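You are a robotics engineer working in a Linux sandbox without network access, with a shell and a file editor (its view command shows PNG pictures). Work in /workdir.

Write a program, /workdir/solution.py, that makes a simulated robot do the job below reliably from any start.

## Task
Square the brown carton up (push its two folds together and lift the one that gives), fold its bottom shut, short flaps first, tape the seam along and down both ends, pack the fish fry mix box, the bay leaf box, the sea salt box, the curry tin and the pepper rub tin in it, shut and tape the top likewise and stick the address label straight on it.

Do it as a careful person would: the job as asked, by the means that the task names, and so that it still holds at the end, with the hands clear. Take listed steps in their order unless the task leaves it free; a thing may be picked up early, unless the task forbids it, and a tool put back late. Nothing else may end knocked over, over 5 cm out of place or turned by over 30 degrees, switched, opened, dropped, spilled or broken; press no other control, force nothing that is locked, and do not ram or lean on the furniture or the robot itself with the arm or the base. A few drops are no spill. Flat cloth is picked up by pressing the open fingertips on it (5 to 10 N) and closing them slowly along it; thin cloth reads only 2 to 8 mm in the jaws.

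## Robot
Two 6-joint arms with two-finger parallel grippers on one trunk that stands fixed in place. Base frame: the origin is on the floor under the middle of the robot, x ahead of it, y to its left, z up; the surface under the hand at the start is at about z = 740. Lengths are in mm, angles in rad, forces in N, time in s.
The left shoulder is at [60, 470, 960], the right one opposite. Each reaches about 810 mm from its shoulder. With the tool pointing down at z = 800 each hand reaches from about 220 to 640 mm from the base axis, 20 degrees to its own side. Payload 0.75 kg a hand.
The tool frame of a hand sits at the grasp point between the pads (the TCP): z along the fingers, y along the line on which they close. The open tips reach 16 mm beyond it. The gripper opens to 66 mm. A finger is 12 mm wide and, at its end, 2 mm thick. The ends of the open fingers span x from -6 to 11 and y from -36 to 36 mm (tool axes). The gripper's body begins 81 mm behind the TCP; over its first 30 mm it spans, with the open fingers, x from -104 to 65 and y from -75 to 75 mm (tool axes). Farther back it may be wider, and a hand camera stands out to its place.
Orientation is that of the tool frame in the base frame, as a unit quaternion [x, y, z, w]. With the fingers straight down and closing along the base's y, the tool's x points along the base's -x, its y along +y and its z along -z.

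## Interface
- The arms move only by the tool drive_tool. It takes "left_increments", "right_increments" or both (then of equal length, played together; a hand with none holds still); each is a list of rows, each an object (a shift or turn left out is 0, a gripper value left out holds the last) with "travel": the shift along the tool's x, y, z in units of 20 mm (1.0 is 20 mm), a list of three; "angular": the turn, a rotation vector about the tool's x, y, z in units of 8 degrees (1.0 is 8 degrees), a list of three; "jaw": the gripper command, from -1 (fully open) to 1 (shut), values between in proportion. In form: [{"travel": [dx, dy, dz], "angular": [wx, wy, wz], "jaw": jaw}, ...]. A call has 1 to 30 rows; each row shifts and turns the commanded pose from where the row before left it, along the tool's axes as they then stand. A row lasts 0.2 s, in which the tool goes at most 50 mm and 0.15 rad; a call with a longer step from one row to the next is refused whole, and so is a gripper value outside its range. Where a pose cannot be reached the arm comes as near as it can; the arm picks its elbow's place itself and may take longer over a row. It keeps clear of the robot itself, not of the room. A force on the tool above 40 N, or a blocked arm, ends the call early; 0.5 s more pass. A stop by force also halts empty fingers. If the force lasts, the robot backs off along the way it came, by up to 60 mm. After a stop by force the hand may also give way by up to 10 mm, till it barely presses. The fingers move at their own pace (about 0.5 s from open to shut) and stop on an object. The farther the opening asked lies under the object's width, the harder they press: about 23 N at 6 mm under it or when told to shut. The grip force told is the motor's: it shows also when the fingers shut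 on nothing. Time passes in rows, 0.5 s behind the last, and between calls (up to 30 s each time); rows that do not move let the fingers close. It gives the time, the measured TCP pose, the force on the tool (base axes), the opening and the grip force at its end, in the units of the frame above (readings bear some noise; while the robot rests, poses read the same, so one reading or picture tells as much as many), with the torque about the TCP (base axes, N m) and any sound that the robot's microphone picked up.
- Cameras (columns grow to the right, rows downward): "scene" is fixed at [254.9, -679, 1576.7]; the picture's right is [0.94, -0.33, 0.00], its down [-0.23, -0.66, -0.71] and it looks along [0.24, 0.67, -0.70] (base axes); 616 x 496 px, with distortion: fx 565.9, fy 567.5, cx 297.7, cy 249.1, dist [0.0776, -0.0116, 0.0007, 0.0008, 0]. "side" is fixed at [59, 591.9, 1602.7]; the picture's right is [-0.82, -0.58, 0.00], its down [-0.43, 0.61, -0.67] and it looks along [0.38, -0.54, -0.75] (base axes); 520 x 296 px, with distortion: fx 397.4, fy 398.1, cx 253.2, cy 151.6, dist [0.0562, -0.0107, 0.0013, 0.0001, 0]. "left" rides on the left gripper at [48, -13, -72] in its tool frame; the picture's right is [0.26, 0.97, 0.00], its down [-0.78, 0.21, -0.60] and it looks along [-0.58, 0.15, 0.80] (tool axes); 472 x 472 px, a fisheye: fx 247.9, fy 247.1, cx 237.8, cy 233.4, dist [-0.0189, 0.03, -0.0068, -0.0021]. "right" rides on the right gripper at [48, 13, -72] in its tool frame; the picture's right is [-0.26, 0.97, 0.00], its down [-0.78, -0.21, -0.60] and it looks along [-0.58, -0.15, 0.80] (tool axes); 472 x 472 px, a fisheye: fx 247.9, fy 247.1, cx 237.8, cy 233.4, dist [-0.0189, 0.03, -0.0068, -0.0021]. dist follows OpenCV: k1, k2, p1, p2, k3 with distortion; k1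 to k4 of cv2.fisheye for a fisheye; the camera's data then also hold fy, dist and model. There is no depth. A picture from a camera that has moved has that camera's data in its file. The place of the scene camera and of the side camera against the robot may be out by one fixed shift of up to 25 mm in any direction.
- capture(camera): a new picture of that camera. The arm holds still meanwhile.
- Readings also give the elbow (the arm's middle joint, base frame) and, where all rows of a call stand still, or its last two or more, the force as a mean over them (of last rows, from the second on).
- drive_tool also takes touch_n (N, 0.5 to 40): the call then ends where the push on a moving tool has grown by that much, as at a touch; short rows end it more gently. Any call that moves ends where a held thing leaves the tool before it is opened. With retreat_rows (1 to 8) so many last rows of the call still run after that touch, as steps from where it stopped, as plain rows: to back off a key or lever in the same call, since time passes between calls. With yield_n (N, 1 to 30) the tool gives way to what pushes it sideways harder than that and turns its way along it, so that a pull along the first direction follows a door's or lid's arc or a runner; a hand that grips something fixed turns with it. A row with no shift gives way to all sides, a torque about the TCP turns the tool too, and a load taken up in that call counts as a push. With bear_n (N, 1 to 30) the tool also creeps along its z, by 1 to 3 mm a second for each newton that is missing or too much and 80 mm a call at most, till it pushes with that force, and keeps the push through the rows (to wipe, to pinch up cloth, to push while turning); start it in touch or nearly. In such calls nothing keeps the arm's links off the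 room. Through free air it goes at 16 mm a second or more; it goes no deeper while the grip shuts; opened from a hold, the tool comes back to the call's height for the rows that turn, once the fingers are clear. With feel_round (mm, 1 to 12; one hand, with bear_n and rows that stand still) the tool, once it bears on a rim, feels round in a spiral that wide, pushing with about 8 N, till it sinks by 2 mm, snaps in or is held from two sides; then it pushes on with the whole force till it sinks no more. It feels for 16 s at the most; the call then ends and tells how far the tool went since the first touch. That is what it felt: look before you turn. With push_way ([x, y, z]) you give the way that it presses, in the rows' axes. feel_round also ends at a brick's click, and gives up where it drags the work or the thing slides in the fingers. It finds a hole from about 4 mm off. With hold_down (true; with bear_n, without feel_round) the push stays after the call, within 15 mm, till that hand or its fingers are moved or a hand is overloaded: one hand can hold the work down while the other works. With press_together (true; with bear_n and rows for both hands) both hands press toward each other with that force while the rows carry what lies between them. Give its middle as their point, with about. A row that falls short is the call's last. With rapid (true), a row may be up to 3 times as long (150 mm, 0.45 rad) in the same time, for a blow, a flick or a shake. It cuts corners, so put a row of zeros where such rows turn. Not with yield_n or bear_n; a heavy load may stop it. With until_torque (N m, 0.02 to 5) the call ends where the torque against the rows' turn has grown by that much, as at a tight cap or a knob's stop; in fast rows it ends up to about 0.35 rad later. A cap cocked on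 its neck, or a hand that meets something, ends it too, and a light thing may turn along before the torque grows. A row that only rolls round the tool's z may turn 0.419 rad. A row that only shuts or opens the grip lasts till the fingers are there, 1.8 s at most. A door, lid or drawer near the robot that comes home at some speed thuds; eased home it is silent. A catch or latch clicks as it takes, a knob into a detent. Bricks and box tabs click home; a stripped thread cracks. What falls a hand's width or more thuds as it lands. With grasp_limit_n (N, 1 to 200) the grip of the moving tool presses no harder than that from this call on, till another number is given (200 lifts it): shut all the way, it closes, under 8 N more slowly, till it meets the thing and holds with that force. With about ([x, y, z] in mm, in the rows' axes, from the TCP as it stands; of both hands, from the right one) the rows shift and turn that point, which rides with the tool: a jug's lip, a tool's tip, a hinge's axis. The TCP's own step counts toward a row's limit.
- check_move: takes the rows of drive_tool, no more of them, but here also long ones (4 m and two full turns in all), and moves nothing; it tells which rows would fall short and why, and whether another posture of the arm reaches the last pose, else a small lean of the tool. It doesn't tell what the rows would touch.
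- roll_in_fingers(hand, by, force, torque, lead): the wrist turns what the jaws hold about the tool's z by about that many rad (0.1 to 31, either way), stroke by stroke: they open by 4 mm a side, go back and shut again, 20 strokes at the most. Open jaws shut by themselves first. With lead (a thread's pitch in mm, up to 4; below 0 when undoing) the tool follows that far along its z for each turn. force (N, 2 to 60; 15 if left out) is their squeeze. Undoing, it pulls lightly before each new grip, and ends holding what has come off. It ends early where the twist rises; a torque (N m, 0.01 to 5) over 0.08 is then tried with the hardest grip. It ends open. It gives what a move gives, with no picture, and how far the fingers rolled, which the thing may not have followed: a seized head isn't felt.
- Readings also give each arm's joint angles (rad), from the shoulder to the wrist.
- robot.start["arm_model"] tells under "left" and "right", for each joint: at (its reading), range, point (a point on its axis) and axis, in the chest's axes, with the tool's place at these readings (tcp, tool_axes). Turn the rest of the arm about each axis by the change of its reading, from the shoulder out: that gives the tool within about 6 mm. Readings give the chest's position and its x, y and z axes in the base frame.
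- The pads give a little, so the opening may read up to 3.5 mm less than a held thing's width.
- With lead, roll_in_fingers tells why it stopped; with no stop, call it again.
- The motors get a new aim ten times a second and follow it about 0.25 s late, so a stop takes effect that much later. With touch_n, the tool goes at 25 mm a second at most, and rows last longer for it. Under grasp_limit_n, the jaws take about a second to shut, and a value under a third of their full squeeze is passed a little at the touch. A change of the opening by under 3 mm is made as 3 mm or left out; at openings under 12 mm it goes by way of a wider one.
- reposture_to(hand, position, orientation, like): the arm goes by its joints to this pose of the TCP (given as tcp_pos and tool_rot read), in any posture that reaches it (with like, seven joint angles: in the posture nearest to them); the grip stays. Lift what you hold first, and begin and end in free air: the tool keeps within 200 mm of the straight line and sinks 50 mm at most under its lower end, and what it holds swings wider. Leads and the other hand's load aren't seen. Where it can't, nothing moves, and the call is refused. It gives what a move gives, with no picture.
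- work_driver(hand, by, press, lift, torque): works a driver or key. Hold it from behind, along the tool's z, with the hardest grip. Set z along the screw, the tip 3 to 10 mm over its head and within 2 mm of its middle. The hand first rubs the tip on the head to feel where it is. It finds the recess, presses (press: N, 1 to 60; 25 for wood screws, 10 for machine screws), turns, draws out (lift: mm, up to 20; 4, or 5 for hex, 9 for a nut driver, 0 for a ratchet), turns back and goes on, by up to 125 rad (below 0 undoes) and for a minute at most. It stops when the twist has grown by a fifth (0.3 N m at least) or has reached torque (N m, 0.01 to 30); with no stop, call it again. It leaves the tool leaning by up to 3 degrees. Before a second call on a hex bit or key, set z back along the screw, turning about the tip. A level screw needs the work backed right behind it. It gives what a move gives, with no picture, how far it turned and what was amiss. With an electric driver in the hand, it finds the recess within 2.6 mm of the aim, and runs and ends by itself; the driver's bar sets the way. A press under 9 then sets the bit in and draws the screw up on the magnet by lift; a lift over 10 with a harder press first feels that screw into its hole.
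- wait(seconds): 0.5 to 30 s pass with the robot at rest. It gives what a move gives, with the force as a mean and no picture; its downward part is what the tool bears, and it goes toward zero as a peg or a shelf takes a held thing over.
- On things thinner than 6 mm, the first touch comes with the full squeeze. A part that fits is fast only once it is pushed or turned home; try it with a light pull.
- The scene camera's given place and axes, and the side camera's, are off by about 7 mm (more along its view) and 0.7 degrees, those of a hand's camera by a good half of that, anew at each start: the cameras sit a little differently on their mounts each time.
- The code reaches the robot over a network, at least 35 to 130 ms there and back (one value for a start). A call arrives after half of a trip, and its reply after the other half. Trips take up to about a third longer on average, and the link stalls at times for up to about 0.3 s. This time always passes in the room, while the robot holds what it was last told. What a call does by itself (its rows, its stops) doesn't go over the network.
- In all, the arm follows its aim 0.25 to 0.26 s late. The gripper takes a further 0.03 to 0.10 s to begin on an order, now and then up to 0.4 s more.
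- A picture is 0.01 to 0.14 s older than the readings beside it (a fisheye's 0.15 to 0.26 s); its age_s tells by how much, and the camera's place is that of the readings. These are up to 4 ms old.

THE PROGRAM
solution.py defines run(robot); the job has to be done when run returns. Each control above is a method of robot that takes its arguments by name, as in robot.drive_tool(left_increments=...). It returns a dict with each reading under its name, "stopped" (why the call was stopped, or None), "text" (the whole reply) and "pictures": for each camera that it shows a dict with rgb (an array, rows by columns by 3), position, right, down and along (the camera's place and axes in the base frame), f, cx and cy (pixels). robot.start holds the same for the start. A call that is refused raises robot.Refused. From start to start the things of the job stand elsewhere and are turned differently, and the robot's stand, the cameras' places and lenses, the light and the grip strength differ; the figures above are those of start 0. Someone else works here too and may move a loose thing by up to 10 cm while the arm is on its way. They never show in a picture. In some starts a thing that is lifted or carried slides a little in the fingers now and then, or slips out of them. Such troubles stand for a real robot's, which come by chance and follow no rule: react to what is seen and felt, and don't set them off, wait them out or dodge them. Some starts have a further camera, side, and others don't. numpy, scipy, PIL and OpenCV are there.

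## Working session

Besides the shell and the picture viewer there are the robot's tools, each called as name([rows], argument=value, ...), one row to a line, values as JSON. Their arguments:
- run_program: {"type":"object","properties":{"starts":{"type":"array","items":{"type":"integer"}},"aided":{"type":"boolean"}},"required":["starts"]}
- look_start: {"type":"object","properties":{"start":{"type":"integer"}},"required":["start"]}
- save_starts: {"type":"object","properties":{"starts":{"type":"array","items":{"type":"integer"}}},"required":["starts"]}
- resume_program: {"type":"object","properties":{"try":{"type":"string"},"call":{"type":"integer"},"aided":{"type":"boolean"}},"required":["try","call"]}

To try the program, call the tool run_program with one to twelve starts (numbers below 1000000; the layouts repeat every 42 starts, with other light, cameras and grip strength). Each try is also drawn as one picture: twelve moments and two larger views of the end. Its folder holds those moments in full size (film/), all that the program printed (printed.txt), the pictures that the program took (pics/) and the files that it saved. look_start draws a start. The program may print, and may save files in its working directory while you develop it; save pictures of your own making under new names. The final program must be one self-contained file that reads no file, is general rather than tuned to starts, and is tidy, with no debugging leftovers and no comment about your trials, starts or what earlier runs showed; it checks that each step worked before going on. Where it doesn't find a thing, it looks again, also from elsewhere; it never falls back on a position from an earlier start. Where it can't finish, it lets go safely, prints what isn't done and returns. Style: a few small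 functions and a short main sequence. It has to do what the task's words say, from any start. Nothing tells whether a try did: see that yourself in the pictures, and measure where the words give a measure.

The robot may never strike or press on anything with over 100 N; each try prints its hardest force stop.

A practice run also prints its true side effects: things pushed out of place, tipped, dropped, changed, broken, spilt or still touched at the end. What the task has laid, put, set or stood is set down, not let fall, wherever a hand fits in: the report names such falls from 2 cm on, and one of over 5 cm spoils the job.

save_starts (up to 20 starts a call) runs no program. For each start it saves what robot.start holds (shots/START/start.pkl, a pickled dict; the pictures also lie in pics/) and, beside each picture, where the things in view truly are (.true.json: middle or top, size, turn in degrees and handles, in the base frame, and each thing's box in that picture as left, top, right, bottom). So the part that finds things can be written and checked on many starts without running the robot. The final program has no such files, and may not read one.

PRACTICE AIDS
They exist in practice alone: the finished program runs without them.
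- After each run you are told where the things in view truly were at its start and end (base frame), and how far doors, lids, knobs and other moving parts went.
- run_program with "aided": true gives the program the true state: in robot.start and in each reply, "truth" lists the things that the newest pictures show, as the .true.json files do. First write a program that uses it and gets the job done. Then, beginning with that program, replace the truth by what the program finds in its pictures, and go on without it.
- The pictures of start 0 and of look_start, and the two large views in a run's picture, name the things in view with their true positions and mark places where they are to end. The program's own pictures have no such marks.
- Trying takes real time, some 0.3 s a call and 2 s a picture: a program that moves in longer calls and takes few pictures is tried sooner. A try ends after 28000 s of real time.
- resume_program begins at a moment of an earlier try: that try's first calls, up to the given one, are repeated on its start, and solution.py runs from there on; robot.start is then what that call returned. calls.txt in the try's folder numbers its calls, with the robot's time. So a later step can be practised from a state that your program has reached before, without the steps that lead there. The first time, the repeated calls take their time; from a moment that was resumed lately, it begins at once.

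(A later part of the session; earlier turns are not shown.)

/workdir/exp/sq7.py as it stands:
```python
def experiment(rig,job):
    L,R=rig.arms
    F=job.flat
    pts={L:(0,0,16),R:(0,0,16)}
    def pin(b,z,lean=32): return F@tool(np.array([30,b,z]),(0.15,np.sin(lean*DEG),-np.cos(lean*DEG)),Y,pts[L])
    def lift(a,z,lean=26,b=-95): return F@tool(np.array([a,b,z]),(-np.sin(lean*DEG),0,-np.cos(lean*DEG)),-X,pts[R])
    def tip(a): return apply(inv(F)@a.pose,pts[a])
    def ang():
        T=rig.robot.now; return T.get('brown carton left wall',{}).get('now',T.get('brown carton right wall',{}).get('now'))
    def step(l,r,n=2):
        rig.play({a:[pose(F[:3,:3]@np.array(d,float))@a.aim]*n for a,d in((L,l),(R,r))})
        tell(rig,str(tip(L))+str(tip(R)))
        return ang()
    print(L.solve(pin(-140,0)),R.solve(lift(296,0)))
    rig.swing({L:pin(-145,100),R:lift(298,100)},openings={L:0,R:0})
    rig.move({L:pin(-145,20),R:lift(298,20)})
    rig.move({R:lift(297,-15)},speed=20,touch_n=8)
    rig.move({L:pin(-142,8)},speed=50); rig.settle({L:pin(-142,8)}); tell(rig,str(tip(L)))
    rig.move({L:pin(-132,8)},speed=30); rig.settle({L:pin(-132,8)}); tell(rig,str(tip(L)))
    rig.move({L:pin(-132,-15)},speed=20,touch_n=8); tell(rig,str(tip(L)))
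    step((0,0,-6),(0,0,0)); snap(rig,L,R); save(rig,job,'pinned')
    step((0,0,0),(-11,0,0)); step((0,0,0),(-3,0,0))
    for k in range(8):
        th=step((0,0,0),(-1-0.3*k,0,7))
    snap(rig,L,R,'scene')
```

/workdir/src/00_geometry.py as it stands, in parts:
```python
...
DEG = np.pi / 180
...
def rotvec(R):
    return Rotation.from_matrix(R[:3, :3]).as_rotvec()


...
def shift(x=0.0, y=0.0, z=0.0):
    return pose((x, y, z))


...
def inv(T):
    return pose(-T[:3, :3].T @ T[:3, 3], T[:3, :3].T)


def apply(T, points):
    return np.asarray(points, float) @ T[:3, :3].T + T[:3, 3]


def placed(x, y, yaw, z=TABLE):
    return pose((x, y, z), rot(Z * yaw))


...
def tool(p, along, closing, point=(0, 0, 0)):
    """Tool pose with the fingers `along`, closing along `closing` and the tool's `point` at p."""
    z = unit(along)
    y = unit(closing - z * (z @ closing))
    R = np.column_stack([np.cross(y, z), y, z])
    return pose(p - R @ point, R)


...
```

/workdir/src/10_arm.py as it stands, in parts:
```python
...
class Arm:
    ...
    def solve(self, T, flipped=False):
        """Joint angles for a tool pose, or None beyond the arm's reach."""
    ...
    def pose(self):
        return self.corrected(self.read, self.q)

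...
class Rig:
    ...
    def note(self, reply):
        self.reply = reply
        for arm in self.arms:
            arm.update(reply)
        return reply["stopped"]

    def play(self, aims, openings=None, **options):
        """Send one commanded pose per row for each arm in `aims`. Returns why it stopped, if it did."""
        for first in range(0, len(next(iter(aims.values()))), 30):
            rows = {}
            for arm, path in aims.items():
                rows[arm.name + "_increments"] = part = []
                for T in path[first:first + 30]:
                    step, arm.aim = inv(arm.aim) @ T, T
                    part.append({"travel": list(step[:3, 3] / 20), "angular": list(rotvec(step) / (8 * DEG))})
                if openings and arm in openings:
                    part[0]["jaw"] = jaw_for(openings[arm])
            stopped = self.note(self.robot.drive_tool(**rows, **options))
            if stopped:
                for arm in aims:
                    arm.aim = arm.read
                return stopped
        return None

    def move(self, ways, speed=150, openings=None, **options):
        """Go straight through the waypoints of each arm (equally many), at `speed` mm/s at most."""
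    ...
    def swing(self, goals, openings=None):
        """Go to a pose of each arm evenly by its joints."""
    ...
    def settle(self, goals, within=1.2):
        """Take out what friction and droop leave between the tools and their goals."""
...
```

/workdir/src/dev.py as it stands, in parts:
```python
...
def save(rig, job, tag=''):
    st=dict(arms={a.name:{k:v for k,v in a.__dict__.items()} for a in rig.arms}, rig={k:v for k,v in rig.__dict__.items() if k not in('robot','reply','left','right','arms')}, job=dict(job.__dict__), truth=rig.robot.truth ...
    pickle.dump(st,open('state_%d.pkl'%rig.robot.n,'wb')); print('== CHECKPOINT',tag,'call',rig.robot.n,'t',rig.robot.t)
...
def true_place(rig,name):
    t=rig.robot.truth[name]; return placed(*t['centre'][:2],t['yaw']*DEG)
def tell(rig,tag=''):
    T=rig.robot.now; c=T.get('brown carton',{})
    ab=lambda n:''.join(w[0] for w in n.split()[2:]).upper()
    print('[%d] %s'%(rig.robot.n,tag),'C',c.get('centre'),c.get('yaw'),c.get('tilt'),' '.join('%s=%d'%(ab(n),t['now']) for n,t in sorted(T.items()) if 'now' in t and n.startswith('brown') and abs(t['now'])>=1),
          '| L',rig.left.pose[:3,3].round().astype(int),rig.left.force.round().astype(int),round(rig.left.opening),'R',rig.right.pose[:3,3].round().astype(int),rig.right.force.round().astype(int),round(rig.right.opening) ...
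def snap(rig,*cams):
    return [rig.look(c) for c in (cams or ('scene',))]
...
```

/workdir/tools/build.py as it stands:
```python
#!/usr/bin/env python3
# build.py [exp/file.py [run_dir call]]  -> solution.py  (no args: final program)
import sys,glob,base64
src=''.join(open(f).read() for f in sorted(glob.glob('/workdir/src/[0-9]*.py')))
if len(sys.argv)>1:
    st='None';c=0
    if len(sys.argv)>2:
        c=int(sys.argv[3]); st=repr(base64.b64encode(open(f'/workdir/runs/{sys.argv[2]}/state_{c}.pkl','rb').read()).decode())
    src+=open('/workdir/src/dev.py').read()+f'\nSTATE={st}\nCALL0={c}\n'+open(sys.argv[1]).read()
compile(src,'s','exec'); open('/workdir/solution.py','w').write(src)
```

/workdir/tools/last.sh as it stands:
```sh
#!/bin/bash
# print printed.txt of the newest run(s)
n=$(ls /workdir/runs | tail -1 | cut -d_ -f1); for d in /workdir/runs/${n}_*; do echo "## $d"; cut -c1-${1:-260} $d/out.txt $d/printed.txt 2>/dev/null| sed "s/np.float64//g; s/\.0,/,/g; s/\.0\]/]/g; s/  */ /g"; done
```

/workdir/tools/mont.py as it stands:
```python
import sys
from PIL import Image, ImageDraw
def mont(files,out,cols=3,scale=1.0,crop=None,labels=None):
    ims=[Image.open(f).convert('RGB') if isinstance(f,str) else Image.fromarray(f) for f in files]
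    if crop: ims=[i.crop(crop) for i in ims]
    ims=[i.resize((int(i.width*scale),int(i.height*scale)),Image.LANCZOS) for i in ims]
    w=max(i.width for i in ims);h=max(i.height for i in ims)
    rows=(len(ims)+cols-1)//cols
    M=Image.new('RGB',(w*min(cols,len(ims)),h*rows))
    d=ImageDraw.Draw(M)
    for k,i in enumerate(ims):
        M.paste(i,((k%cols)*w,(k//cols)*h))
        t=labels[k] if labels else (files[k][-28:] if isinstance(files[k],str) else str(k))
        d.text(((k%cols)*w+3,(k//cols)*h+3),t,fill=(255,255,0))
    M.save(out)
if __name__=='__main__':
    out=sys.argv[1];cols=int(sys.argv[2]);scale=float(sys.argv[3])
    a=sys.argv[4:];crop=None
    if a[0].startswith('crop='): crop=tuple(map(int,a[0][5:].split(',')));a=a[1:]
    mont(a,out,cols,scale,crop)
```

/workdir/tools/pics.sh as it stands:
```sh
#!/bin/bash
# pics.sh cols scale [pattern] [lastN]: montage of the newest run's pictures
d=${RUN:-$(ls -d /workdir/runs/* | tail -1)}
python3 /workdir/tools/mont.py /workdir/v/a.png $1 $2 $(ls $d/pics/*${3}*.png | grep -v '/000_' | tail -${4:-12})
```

```bash
cd /workdir && tools/last.sh; tools/pics.sh 3 1 "" 6
```

```text
## /workdir/runs/015_start27
[ 1.4 0.9 1.3 -0.7 0.8 0.4] [ 0.1 0.3 2.5 1.2 0.5 -0.9]
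 [41] left hand out of reach, approached as far as the arm can: row 2 (row 2: the arm would meet the robot's body; short by 15.0 mm and 0.0 rad)
 [43] left hand out of reach, approached as far as the arm can: row 1 (row 1: the arm would meet the robot's body; short by 5.0 mm and 0.0 rad)
 [44] left hand out of reach, approached as far as the arm can: row 1 (row 1: the arm would meet the robot's body; short by 29.0 mm and 0.0 rad)
 [45] left hand out of reach, approached as far as the arm can: row 1 (row 1: the arm would meet the robot's body; short by 32.0 mm and 0.0 rad)
 [46] left hand out of reach, approached as far as the arm can: row 1 (row 1: the arm would meet the robot's body; short by 30.0 mm and 0.017 rad)
 [47] left hand out of reach, approached as far as the arm can: row 1 (row 1: the arm would meet the robot's body; short by 29.0 mm and 0.017 rad)
[47] [ 28.9 -139.3 61.2] C [395, -45, 742] -90.0 0 BW=178 LW=2 | L [245 -71 815] [0 1 4] 0 R [ 302 -343 769] [0 1 4] 0
[52] [ 32.6 -129.4 63.5] C [395, -45, 742] -90.0 0 BW=178 LW=2 | L [255 -75 817] [-1 0 2] 0 R [ 301 -343 768] [0 0 2] 0
 [53] STOPPED stopped in row 5 (left hand): the force on the tool changed by as much as w
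[53] [ 29.8 -129.8 61.8] C [395, -45, 742] -90.0 0 BW=178 LW=2 | L [255 -72 815] [0 1 0] 0 R [ 300 -343 768] [-3 0 0] 0
[54] [ 32.3 -128.7 62. ][291.7 -93.4 14.2] C [395, -45, 742] -90.0 0 BW=178 LW=2 | L [256 -74 815] [-2 2 3] 0 R [ 300 -343 768] [-3 0 0] 0
== CHECKPOINT pinned call 56 t 77.0
[57] [ 32.3 -128.7 61.9][282.3 -93.9 14.3] C [395, -45, 742] -90.0 0 BW=178 LW=2 | L [256 -74 815] [-1 2 4] 0 R [ 300 -334 769] [-1 -1 2] 0
[58] [ 32.3 -128.7 61.8][280.1 -94.6 14.2] C [395, -45, 742] -90.0 0 BW=178 LW=2 | L [256 -74 815] [-1 2 4] 0 R [ 299 -332 768] [-4 -2 2] 0
[59] [ 32.3 -128.7 61.7][279.8 -95.4 18.4] C [395, -45, 742] -90.0 0 BW=178 LW=2 | L [256 -74 815] [0 3 4] 0 R [ 298 -331 773] [ 0 -1 -6] 0
[60] [ 32.3 -128.7 61.7][278.8 -95.5 25.4] C [395, -45, 742] -90.0 0 BW=178 LW=2 | L [256 -74 815] [0 3 4] 0 R [ 298 -330 780] [ 0 -1 -6] 0
[61] [ 32.3 -128.7 61.6][277.7 -96.9 31.7] C [395, -45, 742] -90.0 0 BW=178 LW=2 | L [256 -74 815] [-1 3 4] 0 R [ 297 -329 786] [-2 -1 -5] 0
[62] [ 32.3 -128.7 61.6][275.2 -97.3 37.9] C [395, -45, 742] -90.0 0 BW=178 LW=2 | L [256 -74 815] [-1 2 5] 0 R [ 296 -327 792] [-1 0 -6] 0
[63] [ 32.3 -128.7 61.6][272. -98.1 45.4] C [395, -45, 742] -90.0 0 BW=178 LW=2 | L [256 -74 815] [0 4 5] 0 R [ 296 -324 800] [-1 -2 -6] 0
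[64] [ 32.3 -128.7 61.6][269.6 -97.2 53.1] C [395, -45, 742] -90.0 0 BW=178 LW=2 | L [256 -74 815] [0 2 4] 0 R [ 297 -321 807] [-1 -1 -5] 0
[65] [ 32.3 -128.7 61.5][267.4 -97.1 60.1] C [395, -45, 742] -90.0 0 BW=178 LW=2 | L [256 -74 815] [-1 2 5] 0 R [ 297 -319 814] [-2 -2 -6] 0
[66] [ 32.4 -128.7 61.5][264.1 -97.4 66.7] C [395, -45, 742] -90.0 0 BW=178 LW=2 | L [256 -74 815] [-1 3 4] 0 R [ 296 -316 821] [ 0 -1 -5] 0
== CHECKPOINT end call 69 t 87.4
```

```bash
cd /workdir && ls runs/015_start27/film; python3 -c "
from PIL import Image
im=Image.open('runs/015_start27/film.png'); print(im.size)
w,h=im.size
im.crop((0,int(h*0.55),w,h)).save('v/a.png')"
```

```text
00_51s.png
01_58s.png
02_58s.png
03_64s.png
04_71s.png
05_76s.png
06_76s.png
07_81s.png
08_86s.png
09_88s.png
10_88s.png
11_88s.png
(1280, 1000)
```

View /workdir/v/a.png

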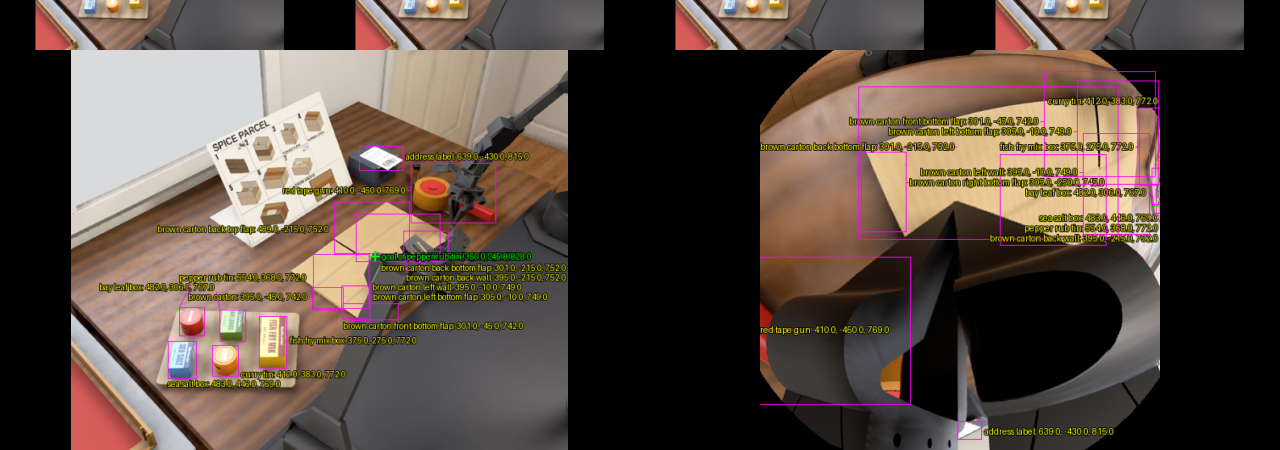

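```bash
cd /workdir && cat > exp/keep.py <<'EOF'
import re
def check(rig,arm,path):
    rows=[];cur=arm.aim
    for T in path:
        s=inv(cur)@T; cur=T; rows.append({"travel": list(s[:3,3]/20), "angular": list(rotvec(s)/(8*DEG))})
    rep=rig.robot.r.check_move(**{arm.name+'_increments':rows}); rig.robot.n+=1
    return rep['text']
def experiment(rig,job):
    L,R=rig.arms
    rig.swing({R:tool(np.array([420,-300,1000.]),-Z,Y),L:tool(np.array([420,400,1000.]),-Z,Y)})
    first=True
    for name,al,cl in(('down cam-robot',-Z,Y),('down cam-away',-Z,-Y),('down closeX',-Z,X),('fwd45',X-Z,-Y),('fwd camup',X,-Y),('fwd closeZ',X,Z),('fwd closeZ-',X,-Z),('left45',Y-Z,X)):
        for y in(-350,-150,0):
            res=[]
            for z in (760,820,860,900,950,1000,1050,1120):
                x0=520 if al[0]>0.5 else 400
                path=[tool(np.array([x0-10.*k,y,z]),al,cl) for k in range(30)]
                t=check(rig,R,path)
                if first: print(t[:700]); first=False
                m=re.search(r'row (\d+): ([^;]*)',t)
                res.append('%d:%s%s'%(z,x0-10*(int(m[1])-1),'' if 'body' in m[2] else '*') if m else '%d:-'%z)
            print(name,y,' '.join(res))
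EOF
python3 tools/build.py exp/keep.py 006_start27 39
```

```text
(no output)
```

resume_program(try="006_start27", call=39)

```text
start 27: the program ran to its end; ended at 78 s after 193 calls; force stops 0; side effects: none; picture: runs/016_start27/film.png
truly, at the start (base frame, mm): brown carton middle [395.0, -45.0, 742.0], turned -90.0 degrees; fish fry mix box middle [375.0, 275.0, 772.0], turned 135.0 degrees; brown carton inside top [350.0, -45.0, 828.0], turned -90.0 degrees; bay leaf box middle [482.0, 306.0, 767.0], turned 135.0 degrees; sea salt box middle [483.0, 446.0, 769.0], turned 135.0 degrees; curry tin middle [412.0, 383.0, 772.0], turned 132.0 degrees; pepper rub tin middle [554.0, 368.0, 772.0], turned 132.0 degrees; address label middle [639.0, -430.0, 815.0], turned -90.0 degrees; brown carton front bottom flap middle [301.0, -45.0, 742.0], turned to 0.0 degrees (shut 90.0, open 0.0); brown carton left bottom flap middle [305.0, -10.0, 749.0], turned to 0.0 degrees (shut 90.0, open 0.0); brown carton left wall middle [395.0, -10.0, 749.0], turned to 2.0 degrees (shut 90.0, open 0.0); brown carton back bottom flap middle [301.0, -215.0, 752.0], turned to 0.0 degrees (shut 90.0, open 0.0); brown carton back wall middle [395.0, -215.0, 752.0], turned to 178.0 degrees (shut 90.0, open 0.0); seasoning board middle [445.0, 339.0, 746.0], turned 132.0 degrees; brown carton left top flap middle [485.0, -10.0, 749.0], turned to 0.0 degrees (shut 90.0, open 0.0); brown carton front top flap middle [489.0, -45.0, 742.0], turned to 0.0 degrees (shut 90.0, open 0.0)
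truly, at the end (base frame, mm): brown carton middle [395.0, -45.0, 742.0], turned -90.0 degrees; fish fry mix box middle [375.0, 275.0, 772.0], turned 135.0 degrees; brown carton inside top [350.0, -45.0, 828.0], turned -90.0 degrees; bay leaf box middle [482.0, 306.0, 767.0], turned 135.0 degrees; sea salt box middle [483.0, 446.0, 769.0], turned 135.0 degrees; curry tin middle [412.0, 383.0, 772.0], turned 132.0 degrees; pepper rub tin middle [554.0, 368.0, 772.0], turned 132.0 degrees; address label middle [639.0, -430.0, 815.0], turned -90.0 degrees; seasoning board middle [445.0, 339.0, 746.0], turned 132.0 degrees; brown carton back wall middle [395.0, -215.0, 752.0], turned to 178.0 degrees (shut 90.0, open 0.0); brown carton back top flap middle [489.0, -215.0, 752.0], turned to 0.0 degrees (shut 90.0, open 0.0); red tape gun middle [410.0, -450.0, 769.0], turned 0.0 degrees; brown carton back bottom flap middle [301.0, -215.0, 752.0], turned to 0.0 degrees (shut 90.0, open 0.0); label feeder middle [665.0, -430.0, 777.0], turned -90.0 degrees; brown carton front top flap middle [489.0, -45.0, 742.0], turned to 0.0 degrees (shut 90.0, open 0.0); brown carton front bottom flap middle [301.0, -45.0, 742.0], turned to 0.0 degrees (shut 90.0, open 0.0)
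truly, parts that move: brown carton front bottom flap turns from 90 (shut) to 0 (open) degrees: 0 at the start, 0 to 0 on the way, 0 at the end; brown carton left bottom flap turns from 90 (shut) to 0 (open) degrees: 0 at the start, 0 to 0 on the way, 0 at the end; brown carton left wall turns from 90 (shut) to 0 (open) degrees: 2 at the start, 2 to 2 on the way, 2 at the end; brown carton back bottom flap turns from 90 (shut) to 0 (open) degrees: 0 at the start, 0 to 0 on the way, 0 at the end; brown carton back wall turns from 90 (shut) to 0 (open) degrees: 178 at the start, 178 to 178 on the way, 178 at the end; brown carton left top flap turns from 90 (shut) to 0 (open) degrees: 0 at the start, 0 to 0 on the way, 0 at the end; brown carton front top flap turns from 90 (shut) to 0 (open) degrees: 0 at the start, 0 to 0 on the way, 0 at the end; brown carton back top flap turns from 90 (shut) to 0 (open) degrees: 0 at the start, 0 to 0 on the way, 0 at the end
```

```bash
cd /workdir && tools/last.sh 700
```

```text
## /workdir/runs/016_start27
right hand would fall short: row 19, 20, 21, 22, 23, 24, 25, 26, 27, 28, 29, 30 (row 19: the arm would meet the robot's body; short by 12.0 mm and 0.0 rad; no clear posture reaches the last pose from here)
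down cam-robot -350 760:220 820:180 860:150 900:120 950:- 1000:- 1050:- 1120:-
down cam-robot -150 760:190 820:180 860:- 900:- 950:- 1000:- 1050:- 1120:-
down cam-robot 0 760:190 820:180 860:- 900:- 950:400* 1000:400* 1050:400* 1120:400*
down cam-away -350 760:190 820:180 860:150 900:110 950:- 1000:- 1050:- 1120:-
down cam-away -150 760:190 820:180 860:- 900:- 950:- 1000:- 1050:- 1120:-
down cam-away 0 760:190 820:180 860:- 900:- 950:400* 1000:400* 1050:400* 1120:400*
down closeX -350 760:240 820:210 860:130 900:- 950:- 1000:- 1050:- 1120:-
down closeX -150 760:230 820:210 860:- 900:- 950:- 1000:- 1050:- 1120:-
down closeX 0 760:230 820:210 860:- 900:- 950:400* 1000:400* 1050:400* 1120:400*
fwd45 -350 760:330 820:330 860:240 900:- 950:- 1000:- 1050:- 1120:-
fwd45 -150 760:330 820:330 860:- 900:- 950:- 1000:- 1050:- 1120:-
fwd45 0 760:330 820:330 860:- 900:- 950:- 1000:- 1050:520* 1120:520*
fwd camup -350 760:390 820:390 860:350 900:300 950:- 1000:- 1050:- 1120:-
fwd camup -150 760:390 820:390 860:340 900:300 950:- 1000:- 1050:- 1120:-
fwd camup 0 760:520* 820:390 860:350 900:300 950:- 1000:- 1050:- 1120:-
fwd closeZ -350 760:520* 820:520* 860:520* 900:520* 950:520* 1000:520* 1050:520* 1120:520*
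fwd closeZ -150 760:520* 820:520* 860:520* 900:520* 950:520* 1000:520* 1050:520* 1120:520*
fwd closeZ 0 760:520* 820:520* 860:520* 900:520* 950:520* 1000:520* 1050:520* 1120:520*
fwd closeZ- -350 760:390 820:390 860:350 900:280 950:- 1000:- 1050:- 1120:-
fwd closeZ- -150 760:390 820:390 860:340 900:260 950:- 1000:- 1050:- 1120:-
fwd closeZ- 0 760:520* 820:390 860:350 900:260 950:- 1000:- 1050:- 1120:-
left45 -350 760:240 820:230 860:210 900:170 950:150 1000:- 1050:- 1120:-
left45 -150 760:240 820:220 860:- 900:- 950:- 1000:- 1050:- 1120:-
left45 0 760:240 820:220 860:- 900:- 950:- 1000:- 1050:- 1120:-
== CHECKPOINT end call 232 t 56.6
```

```bash
cd /workdir
python3 - <<'EOF'
s=open('exp/sq7.py').read()
s=s.replace("pts={L:(0,0,16),R:(0,0,16)}","pts={L:(-3,0,16),R:(0,0,16)}")
s=s.replace("def pin(b,z,lean=32): return F@tool(np.array([30,b,z]),(0.15,np.sin(lean*DEG),-np.cos(lean*DEG)),Y,pts[L])","def pin(b,z,lean=15): return F@tool(np.array([-10,b,z]),(0.0,np.sin(lean*DEG),-np.cos(lean*DEG)),-X,pts[L])")
s=s.replace("print(L.solve(pin(-140,0))","print(pin(-140,0)[:3,0],L.solve(pin(-140,0))")
open('exp/sq7.py','w').write(s)
EOF
python3 tools/build.py exp/sq7.py 006_start27 39
```

```text
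(no output)
```

resume_program(try="006_start27", call=39, aided=true)

```text
start 27: the program ran to its end; ended at 87 s after 30 calls; force stops 0; side effects: none; picture: runs/017_start27/film.png
truly, at the start (base frame, mm): brown carton middle [395.0, -45.0, 742.0], turned -90.0 degrees; fish fry mix box middle [375.0, 275.0, 772.0], turned 135.0 degrees; brown carton inside top [350.0, -45.0, 828.0], turned -90.0 degrees; bay leaf box middle [482.0, 306.0, 767.0], turned 135.0 degrees; sea salt box middle [483.0, 446.0, 769.0], turned 135.0 degrees; curry tin middle [412.0, 383.0, 772.0], turned 132.0 degrees; pepper rub tin middle [554.0, 368.0, 772.0], turned 132.0 degrees; address label middle [639.0, -430.0, 815.0], turned -90.0 degrees; brown carton front bottom flap middle [301.0, -45.0, 742.0], turned to 0.0 degrees (shut 90.0, open 0.0); brown carton left bottom flap middle [305.0, -10.0, 749.0], turned to 0.0 degrees (shut 90.0, open 0.0); brown carton left wall middle [395.0, -10.0, 749.0], turned to 2.0 degrees (shut 90.0, open 0.0); brown carton back bottom flap middle [301.0, -215.0, 752.0], turned to 0.0 degrees (shut 90.0, open 0.0); brown carton back wall middle [395.0, -215.0, 752.0], turned to 178.0 degrees (shut 90.0, open 0.0); seasoning board middle [445.0, 339.0, 746.0], turned 132.0 degrees; brown carton left top flap middle [485.0, -10.0, 749.0], turned to 0.0 degrees (shut 90.0, open 0.0); brown carton front top flap middle [489.0, -45.0, 742.0], turned to 0.0 degrees (shut 90.0, open 0.0)
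truly, at the end (base frame, mm): brown carton middle [400.0, -39.0, 742.0], turned -92.0 degrees; fish fry mix box middle [375.0, 275.0, 772.0], turned 135.0 degrees; brown carton inside top [355.0, -38.0, 828.0], turned -92.0 degrees; bay leaf box middle [482.0, 306.0, 767.0], turned 135.0 degrees; sea salt box middle [483.0, 446.0, 769.0], turned 135.0 degrees; curry tin middle [412.0, 383.0, 772.0], turned 132.0 degrees; pepper rub tin middle [554.0, 368.0, 772.0], turned 132.0 degrees; address label middle [639.0, -430.0, 815.0], turned -90.0 degrees; brown carton front bottom flap middle [306.0, -36.0, 742.0], turned to 0.0 degrees (shut 90.0, open 0.0); brown carton left bottom flap middle [311.0, -1.0, 749.0], turned to 0.0 degrees (shut 90.0, open 0.0); brown carton right bottom flap middle [304.0, -241.0, 745.0], turned to -0.0 degrees (shut 90.0, open 0.0); brown carton back bottom flap middle [301.0, -206.0, 752.0], turned to 0.0 degrees (shut 90.0, open 0.0); brown carton left wall middle [401.0, -4.0, 749.0], turned to 2.0 degrees (shut 90.0, open 0.0); brown carton back wall middle [395.0, -209.0, 752.0], turned to 178.0 degrees (shut 90.0, open 0.0); red tape gun middle [410.0, -450.0, 769.0], turned 0.0 degrees; brown carton back top flap middle [489.0, -211.0, 752.0], turned to 0.0 degrees (shut 90.0, open 0.0)
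truly, parts that move: brown carton front bottom flap turns from 90 (shut) to 0 (open) degrees: 0 at the start, 0 to 0 on the way, 0 at the end; brown carton left bottom flap turns from 90 (shut) to 0 (open) degrees: 0 at the start, 0 to 0 on the way, 0 at the end; brown carton left wall turns from 90 (shut) to 0 (open) degrees: 2 at the start, 2 to 2 on the way, 2 at the end; brown carton back bottom flap turns from 90 (shut) to 0 (open) degrees: 0 at the start, 0 to 0 on the way, 0 at the end; brown carton back wall turns from 90 (shut) to 0 (open) degrees: 178 at the start, 178 to 178 on the way, 178 at the end; brown carton left top flap turns from 90 (shut) to 0 (open) degrees: 0 at the start, 0 to 0 on the way, 0 at the end; brown carton front top flap turns from 90 (shut) to 0 (open) degrees: 0 at the start, 0 to 0 on the way, 0 at the end; brown carton back top flap turns from 90 (shut) to 0 (open) degrees: 0 at the start, 0 to 0 on the way, 0 at the end
```

```bash
cd /workdir && tools/last.sh; tools/pics.sh 3 1 "" 6
```

```text
## /workdir/runs/017_start27
[-1. -0. -0.3] [ 1.3 0.9 1.3 -0.3 1. 1.5] [ 0.1 0.3 2.5 1.2 0.5 -0.9]
 [41] left hand out of reach, approached as far as the arm can: row 3 (row 3: the arm would meet the robot's body; short by 8.0 mm and 0.0 rad)
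 [42] STOPPED stopped in row 8 (right hand): the force on the tool changed by as much as 
 [43] left hand out of reach, approached as far as the arm can: row 2 (row 2: the arm would meet the robot's body; short by 4.0 mm and 0.0 rad)
 [44] left hand out of reach, approached as far as the arm can: row 1 (row 1: the arm would meet the robot's body; short by 16.0 mm and 0.017 rad)
 [45] left hand out of reach, approached as far as the arm can: row 1 (row 1: the arm would meet the robot's body; short by 17.0 mm and 0.017 rad)
 [46] left hand out of reach, approached as far as the arm can: row 1 (row 1: the arm would meet the robot's body; short by 16.0 mm and 0.017 rad)
 [47] left hand out of reach, approached as far as the arm can: row 1 (row 1: the arm would meet the robot's body; short by 15.0 mm and 0.017 rad)
[47] [ -8.5 -137. 25.1] C [395, -45, 742] -90.0 0 BW=178 LW=2 | L [248 -36 780] [-1 4 3] 0 R [ 300 -344 754] [ 0 -1 1] 0
 [51] left hand out of reach, approached as far as the arm can: row 1 (row 1: the arm would meet the robot's body; short by 9.0 mm and 0.017 rad)
 [52] left hand out of reach, approached as far as the arm can: row 1 (row 1: the arm would meet the robot's body; short by 11.0 mm and 0.017 rad)
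[52] [ -7. -128.4 19.8] C [395, -45, 742] -90.0 0 BW=178 LW=2 | L [257 -37 774] [ 0 -1 2] 0 R [ 300 -344 754] [ 0 -2 1] 0
[53] [ -6.8 -108.8 67.5] C [395, -45, 742] -90.0 0 BW=178 LW=2 | L [276 -38 821] [-1 -1 -5] 0 R [ 300 -344 754] [-1 -2 0] 0
[54] [ -4. -107.6 68.1][292.7 -93.2 -0.5] C [395, -45, 742] -90.0 0 BW=178 LW=2 | L [277 -41 822] [ 1 -3 -2] 0 R [ 300 -344 754] [ 0 -2 0] 0
== CHECKPOINT pinned call 56 t 76.0
[57] [ -3.7 -107.5 68.4][283. -95.1 -0.3] C [397, -42, 742] -91.0 0 BW=178 LW=2 | L [277 -41 822] [ 2 -4 -2] 0 R [ 299 -334 754] [-2 -3 1] 0
[58] [ -3.3 -107.5 68.6][280. -95.7 -0.5] C [399, -40, 742] -91.0 0 BW=178 LW=2 | L [277 -41 823] [ 1 -5 -2] 0 R [ 298 -332 754] [-3 -3 1] 0
[59] [ -3.2 -107.5 68.7][280.3 -96.9 2.5] C [399, -40, 742] -91.0 0 BW=178 LW=2 | L [277 -41 823] [ 1 -4 -2] 0 R [ 297 -332 757] [ 0 -1 -6] 0
[60] [ -3.2 -107.5 68.9][279.2 -96.5 10. ] C [400, -39, 742] -92.0 0 BW=178 LW=2 | L [277 -41 823] [ 1 -4 -2] 0 R [ 297 -331 764] [ 1 -2 -6] 0
[61] [ -3. -107.5 69. ][277.2 -96.5 17.7] C [400, -39, 742] -92.0 0 BW=178 LW=2 | L [277 -41 823] [ 2 -4 -2] 0 R [ 297 -329 772] [ 2 -1 -5] 0
[62] [ -3. -107.6 69.1][274.6 -97.3 24. ] C [400, -39, 742] -92.0 0 BW=178 LW=2 | L [277 -41 823] [ 1 -4 -1] 0 R [ 296 -326 778] [ 0 -1 -5] 0
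[63] [ -3.1 -107.6 69.6][271.8 -98.3 31.1] C [400, -39, 742] -92.0 0 BW=178 LW=2 | L [277 -41 824] [ 1 -4 -2] 0 R [ 295 -323 785] [ 1 -1 -6] 0
[64] [ -3.1 -107.6 69.7][269.9 -99. 38. ] C [400, -39, 742] -92.0 0 BW=178 LW=2 | L [277 -41 824] [ 1 -3 -2] 0 R [ 295 -321 792] [-2 -2 -6] 0
[65] [ -3.1 -107.6 69.8][266.8 -99.6 45. ] C [400, -39, 742] -92.0 0 BW=178 LW=2 | L [277 -41 824] [ 1 -4 -2] 0 R [ 294 -318 799] [-2 -2 -5] 0
[66] [ -3. -107.6 70. ][263.5 -99.7 51.8] C [400, -39, 742] -92.0 0 BW=178 LW=2 | L [277 -42 824] [ 2 -4 -3] 0 R [ 294 -315 806] [-2 -2 -6] 0
== CHECKPOINT end call 69 t 86.5
```

```bash
cd /workdir && python3 - <<'EOF'
s=open('src/10_arm.py').read()
s=s.replace("""            stopped = self.note(self.robot.drive_tool(**rows, **options))
            if stopped:""","""            stopped = self.note(self.robot.drive_tool(**rows, **options))
            if "out of reach" in self.reply["text"]:
                stopped = stopped or "out of reach"
            if stopped:""")
open('src/10_arm.py','w').write(s)
EOF
cat > exp/sq8.py <<'EOF'
def experiment(rig,job):
    L,R=rig.arms
    F=job.flat
    def press(F,z): return {L:F@tool(np.array([-95,0,z+9.]),(0.25,0,-1),Y,(4,0,16)),R:F@tool(np.array([200,0,z+13.]),(-0.1,0,-1),-Y,(4,0,16))}
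    rig.swing(press(F,100)); rig.move(press(F,15))
    for a in rig.arms: rig.move({a:press(F,-25)[a]},speed=25,touch_n=8)
    tell(rig,'pressed')
    G=placed(445,-25,-90*DEG)
    aims={a:a.goal for a in rig.arms}
    rig.move({a:G@inv(F)@shift(z=-3)@aims[a] for a in rig.arms},speed=60); tell(rig,'dragged')
    rig.move({a:shift(z=100)@a.goal for a in rig.arms}); tell(rig,'up')
    F=job.flat=shift(-1,1)@true_place(rig,'brown carton'); save(rig,job,'dragged')
    pts={L:(0,0,16),R:(0,0,16)}
    def pin(b,z,lean=30): return F@tool(np.array([20,b,z]),(0.15,np.sin(lean*DEG),-np.cos(lean*DEG)),Y,pts[L])
    def lift(a,z,lean=26,b=-95): return F@tool(np.array([a,b,z]),(-np.sin(lean*DEG),0,-np.cos(lean*DEG)),-X,pts[R])
    def tip(a): return apply(inv(F)@a.pose,pts[a])
    def step(l,r,n=2):
        rig.play({a:[pose(F[:3,:3]@np.array(d,float))@a.aim]*n for a,d in((L,l),(R,r))})
        tell(rig,str(tip(L))+str(tip(R)))
    rig.swing({L:pin(-140,100),R:lift(298,100)},openings={L:0,R:0})
    rig.move({L:pin(-142,20),R:lift(298,20)})
    rig.move({R:lift(297,-15)},speed=20,touch_n=8)
    rig.move({L:pin(-141,8)},speed=50); rig.settle({L:pin(-141,8)}); tell(rig,str(tip(L)))
    rig.move({L:pin(-131,8)},speed=30); rig.settle({L:pin(-131,8)}); tell(rig,str(tip(L)))
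    rig.move({L:pin(-131,-15)},speed=20,touch_n=8); tell(rig,str(tip(L)))
    step((0,0,-7),(0,0,0)); snap(rig,L); save(rig,job,'pinned')
    step((0,0,0),(-11,0,0)); step((0,0,0),(-3,0,0))
    for k in range(8):
        th=step((0,0,0),(-1-0.3*k,0,7))
    snap(rig,L,R,'scene')
EOF
python3 tools/build.py exp/sq8.py 006_start27 39
```

```text
(no output)
```

resume_program(try="006_start27", call=39, aided=true)

```text
start 27: the program ran to its end; ended at 90 s after 29 calls; force stops 0; side effects: none; picture: runs/018_start27/film.png
truly, at the start (base frame, mm): brown carton middle [395.0, -45.0, 742.0], turned -90.0 degrees; fish fry mix box middle [375.0, 275.0, 772.0], turned 135.0 degrees; brown carton inside top [350.0, -45.0, 828.0], turned -90.0 degrees; bay leaf box middle [482.0, 306.0, 767.0], turned 135.0 degrees; sea salt box middle [483.0, 446.0, 769.0], turned 135.0 degrees; curry tin middle [412.0, 383.0, 772.0], turned 132.0 degrees; pepper rub tin middle [554.0, 368.0, 772.0], turned 132.0 degrees; address label middle [639.0, -430.0, 815.0], turned -90.0 degrees; brown carton front bottom flap middle [301.0, -45.0, 742.0], turned to 0.0 degrees (shut 90.0, open 0.0); brown carton left bottom flap middle [305.0, -10.0, 749.0], turned to 0.0 degrees (shut 90.0, open 0.0); brown carton left wall middle [395.0, -10.0, 749.0], turned to 2.0 degrees (shut 90.0, open 0.0); brown carton back bottom flap middle [301.0, -215.0, 752.0], turned to 0.0 degrees (shut 90.0, open 0.0); brown carton back wall middle [395.0, -215.0, 752.0], turned to 178.0 degrees (shut 90.0, open 0.0); seasoning board middle [445.0, 339.0, 746.0], turned 132.0 degrees; brown carton left top flap middle [485.0, -10.0, 749.0], turned to 0.0 degrees (shut 90.0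, open 0.0); brown carton front top flap middle [489.0, -45.0, 742.0], turned to 0.0 degrees (shut 90.0, open 0.0)
truly, at the end (base frame, mm): brown carton middle [415.0, -28.0, 742.0], turned -86.0 degrees; fish fry mix box middle [375.0, 275.0, 772.0], turned 135.0 degrees; brown carton inside top [371.0, -32.0, 828.0], turned -86.0 degrees; bay leaf box middle [482.0, 306.0, 767.0], turned 135.0 degrees; sea salt box middle [483.0, 446.0, 769.0], turned 135.0 degrees; curry tin middle [412.0, 383.0, 772.0], turned 132.0 degrees; pepper rub tin middle [554.0, 368.0, 772.0], turned 132.0 degrees; address label middle [639.0, -430.0, 815.0], turned -90.0 degrees; brown carton front bottom flap middle [321.0, -35.0, 742.0], turned to 0.1 degrees (shut 90.0, open 0.0); brown carton right bottom flap middle [341.0, -239.0, 745.0], turned to 0.2 degrees (shut 90.0, open 0.0); brown carton left bottom flap middle [323.0, 0.0, 749.0], turned to 0.0 degrees (shut 90.0, open 0.0); brown carton back bottom flap middle [334.0, -205.0, 752.0], turned to 0.0 degrees (shut 90.0, open 0.0); brown carton back wall middle [428.0, -198.0, 752.0], turned to 178.0 degrees (shut 90.0, open 0.0); red tape gun middle [410.0, -450.0, 769.0], turned 0.0 degrees; brown carton left wall middle [412.0, 7.0, 749.0], turned to 2.0 degrees (shut 90.0, open 0.0); brown carton back top flap middle [521.0, -191.0, 752.0], turned to 0.0 degrees (shut 90.0, open 0.0)
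truly, parts that move: brown carton front bottom flap turns from 90 (shut) to 0 (open) degrees: 0 at the start, 0 to 0.1 on the way, 0.1 at the end; brown carton left bottom flap turns from 90 (shut) to 0 (open) degrees: 0 at the start, 0 to 0 on the way, 0 at the end; brown carton left wall turns from 90 (shut) to 0 (open) degrees: 2 at the start, 2 to 2 on the way, 2 at the end; brown carton back bottom flap turns from 90 (shut) to 0 (open) degrees: 0 at the start, 0 to 0 on the way, 0 at the end; brown carton back wall turns from 90 (shut) to 0 (open) degrees: 178 at the start, 178 to 178 on the way, 178 at the end; brown carton left top flap turns from 90 (shut) to 0 (open) degrees: 0 at the start, 0 to 0 on the way, 0 at the end; brown carton front top flap turns from 90 (shut) to 0 (open) degrees: 0 at the start, 0 to 0 on the way, 0 at the end; brown carton back top flap turns from 90 (shut) to 0 (open) degrees: 0 at the start, 0 to 0 on the way, 0 at the end
```

```bash
cd /workdir && tools/last.sh; tools/pics.sh 4 0.8 "" 6
```

```text
## /workdir/runs/018_start27
 [42] STOPPED stopped in row 7 (left hand): the force on the tool changed by as much as w
 [43] STOPPED stopped in row 8 (right hand): the force on the tool changed by as much as 
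[43] pressed C [395, -46, 742] -90.0 0 BW=178 LW=2 | L [399 52 767] [1 0 1] 66 R [ 398 -237 770] [-2 0 0] 66
[44] dragged C [414, -31, 742] -85.0 0 BW=178 LW=2 | L [448 69 768] [-9 7 4] 66 R [ 444 -217 770] [-9 -5 7] 66
[45] up C [414, -31, 742] -85.0 0 BW=178 LW=2 | L [446 72 852] [-1 -1 -4] 66 R [ 443 -219 856] [-1 0 -3] 66
== CHECKPOINT dragged call 45 t 66.7
 [47] left hand out of reach, approached as far as the arm can: row 2 (row 2: the arm would meet the robot's body; short by 4.0 mm and 0.0 rad)
 [48] STOPPED stopped in row 15 (right hand): the force on the tool changed by as much as
 [49] left hand out of reach, approached as far as the arm can: row 2 (row 2: the arm would meet the robot's body; short by 9.0 mm and 0.0 rad)
 [50] left hand out of reach, approached as far as the arm can: row 1 (row 1: the arm would meet the robot's body; short by 30.0 mm and 0.017 rad)
[50] [ 24.6 -139.2 58.1] C [414, -31, 742] -85.0 0 BW=178 LW=2 | L [268 -65 812] [0 2 3] 0 R [ 342 -342 754] [-2 0 0] 0
 [51] left hand out of reach, approached as far as the arm can: row 1 (row 1: the arm would meet the robot's body; short by 6.0 mm and 0.0 rad)
 [52] left hand out of reach, approached as far as the arm can: row 1 (row 1: the arm would meet the robot's body; short by 31.0 mm and 0.017 rad)
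[52] [ 24.6 -139.2 58. ] C [414, -31, 742] -85.0 0 BW=178 LW=2 | L [268 -65 812] [0 3 3] 0 R [ 342 -342 754] [-1 0 0] 0
 [53] left hand out of reach, approached as far as the arm can: row 1 (row 1: the arm would meet the robot's body; short by 3.0 mm and 0.0 rad)
[53] [ 24.6 -139.2 57.9] C [414, -31, 742] -85.0 0 BW=178 LW=2 | L [268 -65 811] [0 3 4] 0 R [ 342 -342 754] [-1 0 0] 0
 [54] left hand out of reach, approached as far as the arm can: row 1 (row 1: the arm would meet the robot's body; short by 6.0 mm and 0.0 rad)
[54] [ 24.6 -139.2 57.8][297.5 -97.8 -0.6] C [414, -31, 742] -85.0 0 BW=178 LW=2 | L [268 -65 811] [-1 3 4] 0 R [ 342 -342 754] [-1 0 0] 0
== CHECKPOINT pinned call 55 t 79.6
[56] [ 24.6 -139.2 57.8][289.4 -98.3 -0.4] C [414, -31, 742] -85.0 0 BW=178 LW=2 | L [268 -65 811] [0 4 5] 0 R [ 341 -334 754] [-1 -2 2] 0
[57] [ 24.6 -139.2 57.7][287. -98.6 -0.5] C [414, -31, 742] -85.0 0 BW=178 LW=2 | L [268 -65 811] [-1 3 4] 0 R [ 341 -331 754] [-1 -2 2] 0
[58] [ 24.6 -139.2 57.7][ 285.8 -100.2 2.4] C [414, -30, 742] -85.0 0 BW=178 LW=2 | L [268 -65 811] [-1 4 4] 0 R [ 339 -330 757] [ 0 -1 -6] 0
[59] [ 24.6 -139.2 57.7][284.4 -99.5 9.5] C [415, -28, 742] -86.0 0 BW=178 LW=2 | L [268 -65 811] [-1 3 4] 0 R [ 340 -329 764] [ 1 0 -6] 0
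[60] [ 24.6 -139.2 57.7][ 281.4 -100. 16.6] C [415, -28, 742] -86.0 0 BW=178 LW=2 | L [268 -65 811] [0 4 5] 0 R [ 339 -326 771] [ 1 0 -6] 0
[61] [ 24.6 -139.2 57.3][ 279.7 -100.2 23.8] C [415, -28, 742] -86.0 0 BW=178 LW=2 | L [268 -65 811] [0 3 5] 0 R [ 339 -324 778] [ 1 -1 -6] 0
[62] [ 24.6 -139.2 57.3][ 278.1 -100.5 30. ] C [415, -28, 742] -86.0 0 BW=178 LW=2 | L [268 -65 811] [0 3 5] 0 R [ 338 -323 784] [-1 -1 -6] 0
[63] [ 24.6 -139.2 57.3][ 275.3 -101.4 36.9] C [415, -28, 742] -86.0 0 BW=178 LW=2 | L [268 -65 811] [-1 3 5] 0 R [ 337 -320 791] [ 1 -1 -6] 0
[64] [ 24.6 -139.2 57.3][ 272.5 -102.1 43.2] C [415, -28, 742] -86.0 0 BW=178 LW=2 | L [268 -65 811] [0 2 4] 0 R [ 336 -317 798] [-1 -1 -5] 0
[65] [ 24.6 -139.2 57.3][ 269.3 -103. 50.2] C [415, -28, 742] -86.0 0 BW=178 LW=2 | L [268 -65 811] [0 3 4] 0 R [ 335 -314 805] [-1 -1 -5] 0
== CHECKPOINT end call 68 t 89.9
```

```bash
cd /workdir && cat > exp/sq9.py <<'EOF'
def experiment(rig,job):
    L,R=rig.arms
    F=job.flat
    pts={L:(-3,0,16),R:(0,0,16)}
    def pin(b,z,lean=13): return F@tool(np.array([-30,b,z]),(0.1,np.sin(lean*DEG),-np.cos(lean*DEG)),-X,pts[L])
    def lift(a,z,lean=30,b=-95): return F@tool(np.array([a,b,z]),(-np.sin(lean*DEG),0,-np.cos(lean*DEG)),-X,pts[R])
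    def tip(a): return apply(inv(F)@a.pose,pts[a])
    def step(l,r,n=2):
        rig.play({a:[pose(F[:3,:3]@np.array(d,float))@a.aim]*n for a,d in((L,l),(R,r))})
        tell(rig,str(tip(L))+str(tip(R)))
    rig.swing({L:pin(-130,100),R:lift(298,100)},openings={L:0,R:0})
    rig.move({L:pin(-137,20),R:lift(298,20)})
    rig.move({R:lift(297,-15)},speed=20,touch_n=8)
    rig.move({L:pin(-137,8)},speed=50); rig.settle({L:pin(-137,8)}); tell(rig,str(tip(L)))
    rig.move({L:pin(-131,8)},speed=30); rig.settle({L:pin(-131,8)}); tell(rig,str(tip(L)))
    rig.move({L:pin(-131,-15)},speed=20,touch_n=8); tell(rig,str(tip(L)))
    step((0,0,-8),(0,0,0)); snap(rig,L); save(rig,job,'pinned')
    step((0,0,0),(-14,0,0)); step((0,0,0),(-4,0,0))
    for k in range(8):
        th=step((0,0,0),(-1-0.3*k,0,7))
    snap(rig,L,R,'scene')
EOF
python3 tools/build.py exp/sq9.py 018_start27 45
```

```text
(no output)
```

resume_program(try="018_start27", call=45, aided=true)

```text
start 27: the program ran to its end; ended at 95 s after 28 calls; force stops 0; side effects: parcel left bottom is still touched; parcel front bottom is still touched; parcel right bottom is still touched; picture: runs/019_start27/film.png
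truly, at the start (base frame, mm): brown carton middle [395.0, -45.0, 742.0], turned -90.0 degrees; fish fry mix box middle [375.0, 275.0, 772.0], turned 135.0 degrees; brown carton inside top [350.0, -45.0, 828.0], turned -90.0 degrees; bay leaf box middle [482.0, 306.0, 767.0], turned 135.0 degrees; sea salt box middle [483.0, 446.0, 769.0], turned 135.0 degrees; curry tin middle [412.0, 383.0, 772.0], turned 132.0 degrees; pepper rub tin middle [554.0, 368.0, 772.0], turned 132.0 degrees; address label middle [639.0, -430.0, 815.0], turned -90.0 degrees; brown carton front bottom flap middle [301.0, -45.0, 742.0], turned to 0.0 degrees (shut 90.0, open 0.0); brown carton left bottom flap middle [305.0, -10.0, 749.0], turned to 0.0 degrees (shut 90.0, open 0.0); brown carton left wall middle [395.0, -10.0, 749.0], turned to 2.0 degrees (shut 90.0, open 0.0); brown carton back bottom flap middle [301.0, -215.0, 752.0], turned to 0.0 degrees (shut 90.0, open 0.0); brown carton back wall middle [395.0, -215.0, 752.0], turned to 178.0 degrees (shut 90.0, open 0.0); seasoning board middle [445.0, 339.0, 746.0], turned 132.0 degrees; brown carton left top flap middle [485.0, -10.0, 749.0], turned to 0.0 degrees (shut 90.0, open 0.0); brown carton front top flap middle [489.0, -45.0, 742.0], turned to 0.0 degrees (shut 90.0, open 0.0)
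truly, at the end (base frame, mm): brown carton middle [419.0, -31.0, 756.0], turned -86.0 degrees; fish fry mix box middle [375.0, 275.0, 772.0], turned 135.0 degrees; brown carton inside top [376.0, -28.0, 843.0], turned -86.0 degrees; bay leaf box middle [482.0, 306.0, 767.0], turned 135.0 degrees; sea salt box middle [483.0, 446.0, 769.0], turned 135.0 degrees; curry tin middle [412.0, 383.0, 772.0], turned 132.0 degrees; pepper rub tin middle [554.0, 368.0, 772.0], turned 132.0 degrees; address label middle [639.0, -430.0, 815.0], turned -90.0 degrees; brown carton left bottom flap middle [327.0, -2.0, 761.0], turned to 6.1 degrees (shut 90.0, open 0.0); brown carton front bottom flap middle [326.0, -37.0, 753.0], turned to -5.8 degrees (shut 90.0, open 0.0); brown carton right bottom flap middle [344.0, -240.0, 782.0], turned to 4.1 degrees (shut 90.0, open 0.0); brown carton back bottom flap middle [337.0, -204.0, 790.0], turned to -3.8 degrees (shut 90.0, open 0.0); brown carton left wall middle [417.0, 5.0, 764.0], turned to 4.7 degrees (shut 90.0, open 0.0); red tape gun middle [410.0, -450.0, 769.0], turned 0.0 degrees; brown carton back wall middle [431.0, -198.0, 785.0], turned to 175.3 degrees (shut 90.0, open 0.0); brown carton back top flap middle [525.0, -192.0, 783.0], turned to 0.0 degrees (shut 90.0, open 0.0)
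truly, parts that move: brown carton front bottom flap turns from 90 (shut) to 0 (open) degrees: 0 at the start, -5.8 to 0.1 on the way, -5.8 at the end; brown carton left bottom flap turns from 90 (shut) to 0 (open) degrees: 0 at the start, 0 to 6.1 on the way, 6.1 at the end; brown carton left wall turns from 90 (shut) to 0 (open) degrees: 2 at the start, 2 to 4.7 on the way, 4.7 at the end; brown carton back bottom flap turns from 90 (shut) to 0 (open) degrees: 0 at the start, -3.8 to 0 on the way, -3.8 at the end; brown carton back wall turns from 90 (shut) to 0 (open) degrees: 178 at the start, 175.3 to 178 on the way, 175.3 at the end; brown carton left top flap turns from 90 (shut) to 0 (open) degrees: 0 at the start, 0 to 0 on the way, 0 at the end; brown carton front top flap turns from 90 (shut) to 0 (open) degrees: 0 at the start, 0 to 0 on the way, 0 at the end; brown carton back top flap turns from 90 (shut) to 0 (open) degrees: 0 at the start, 0 to 0 on the way, 0 at the end
```

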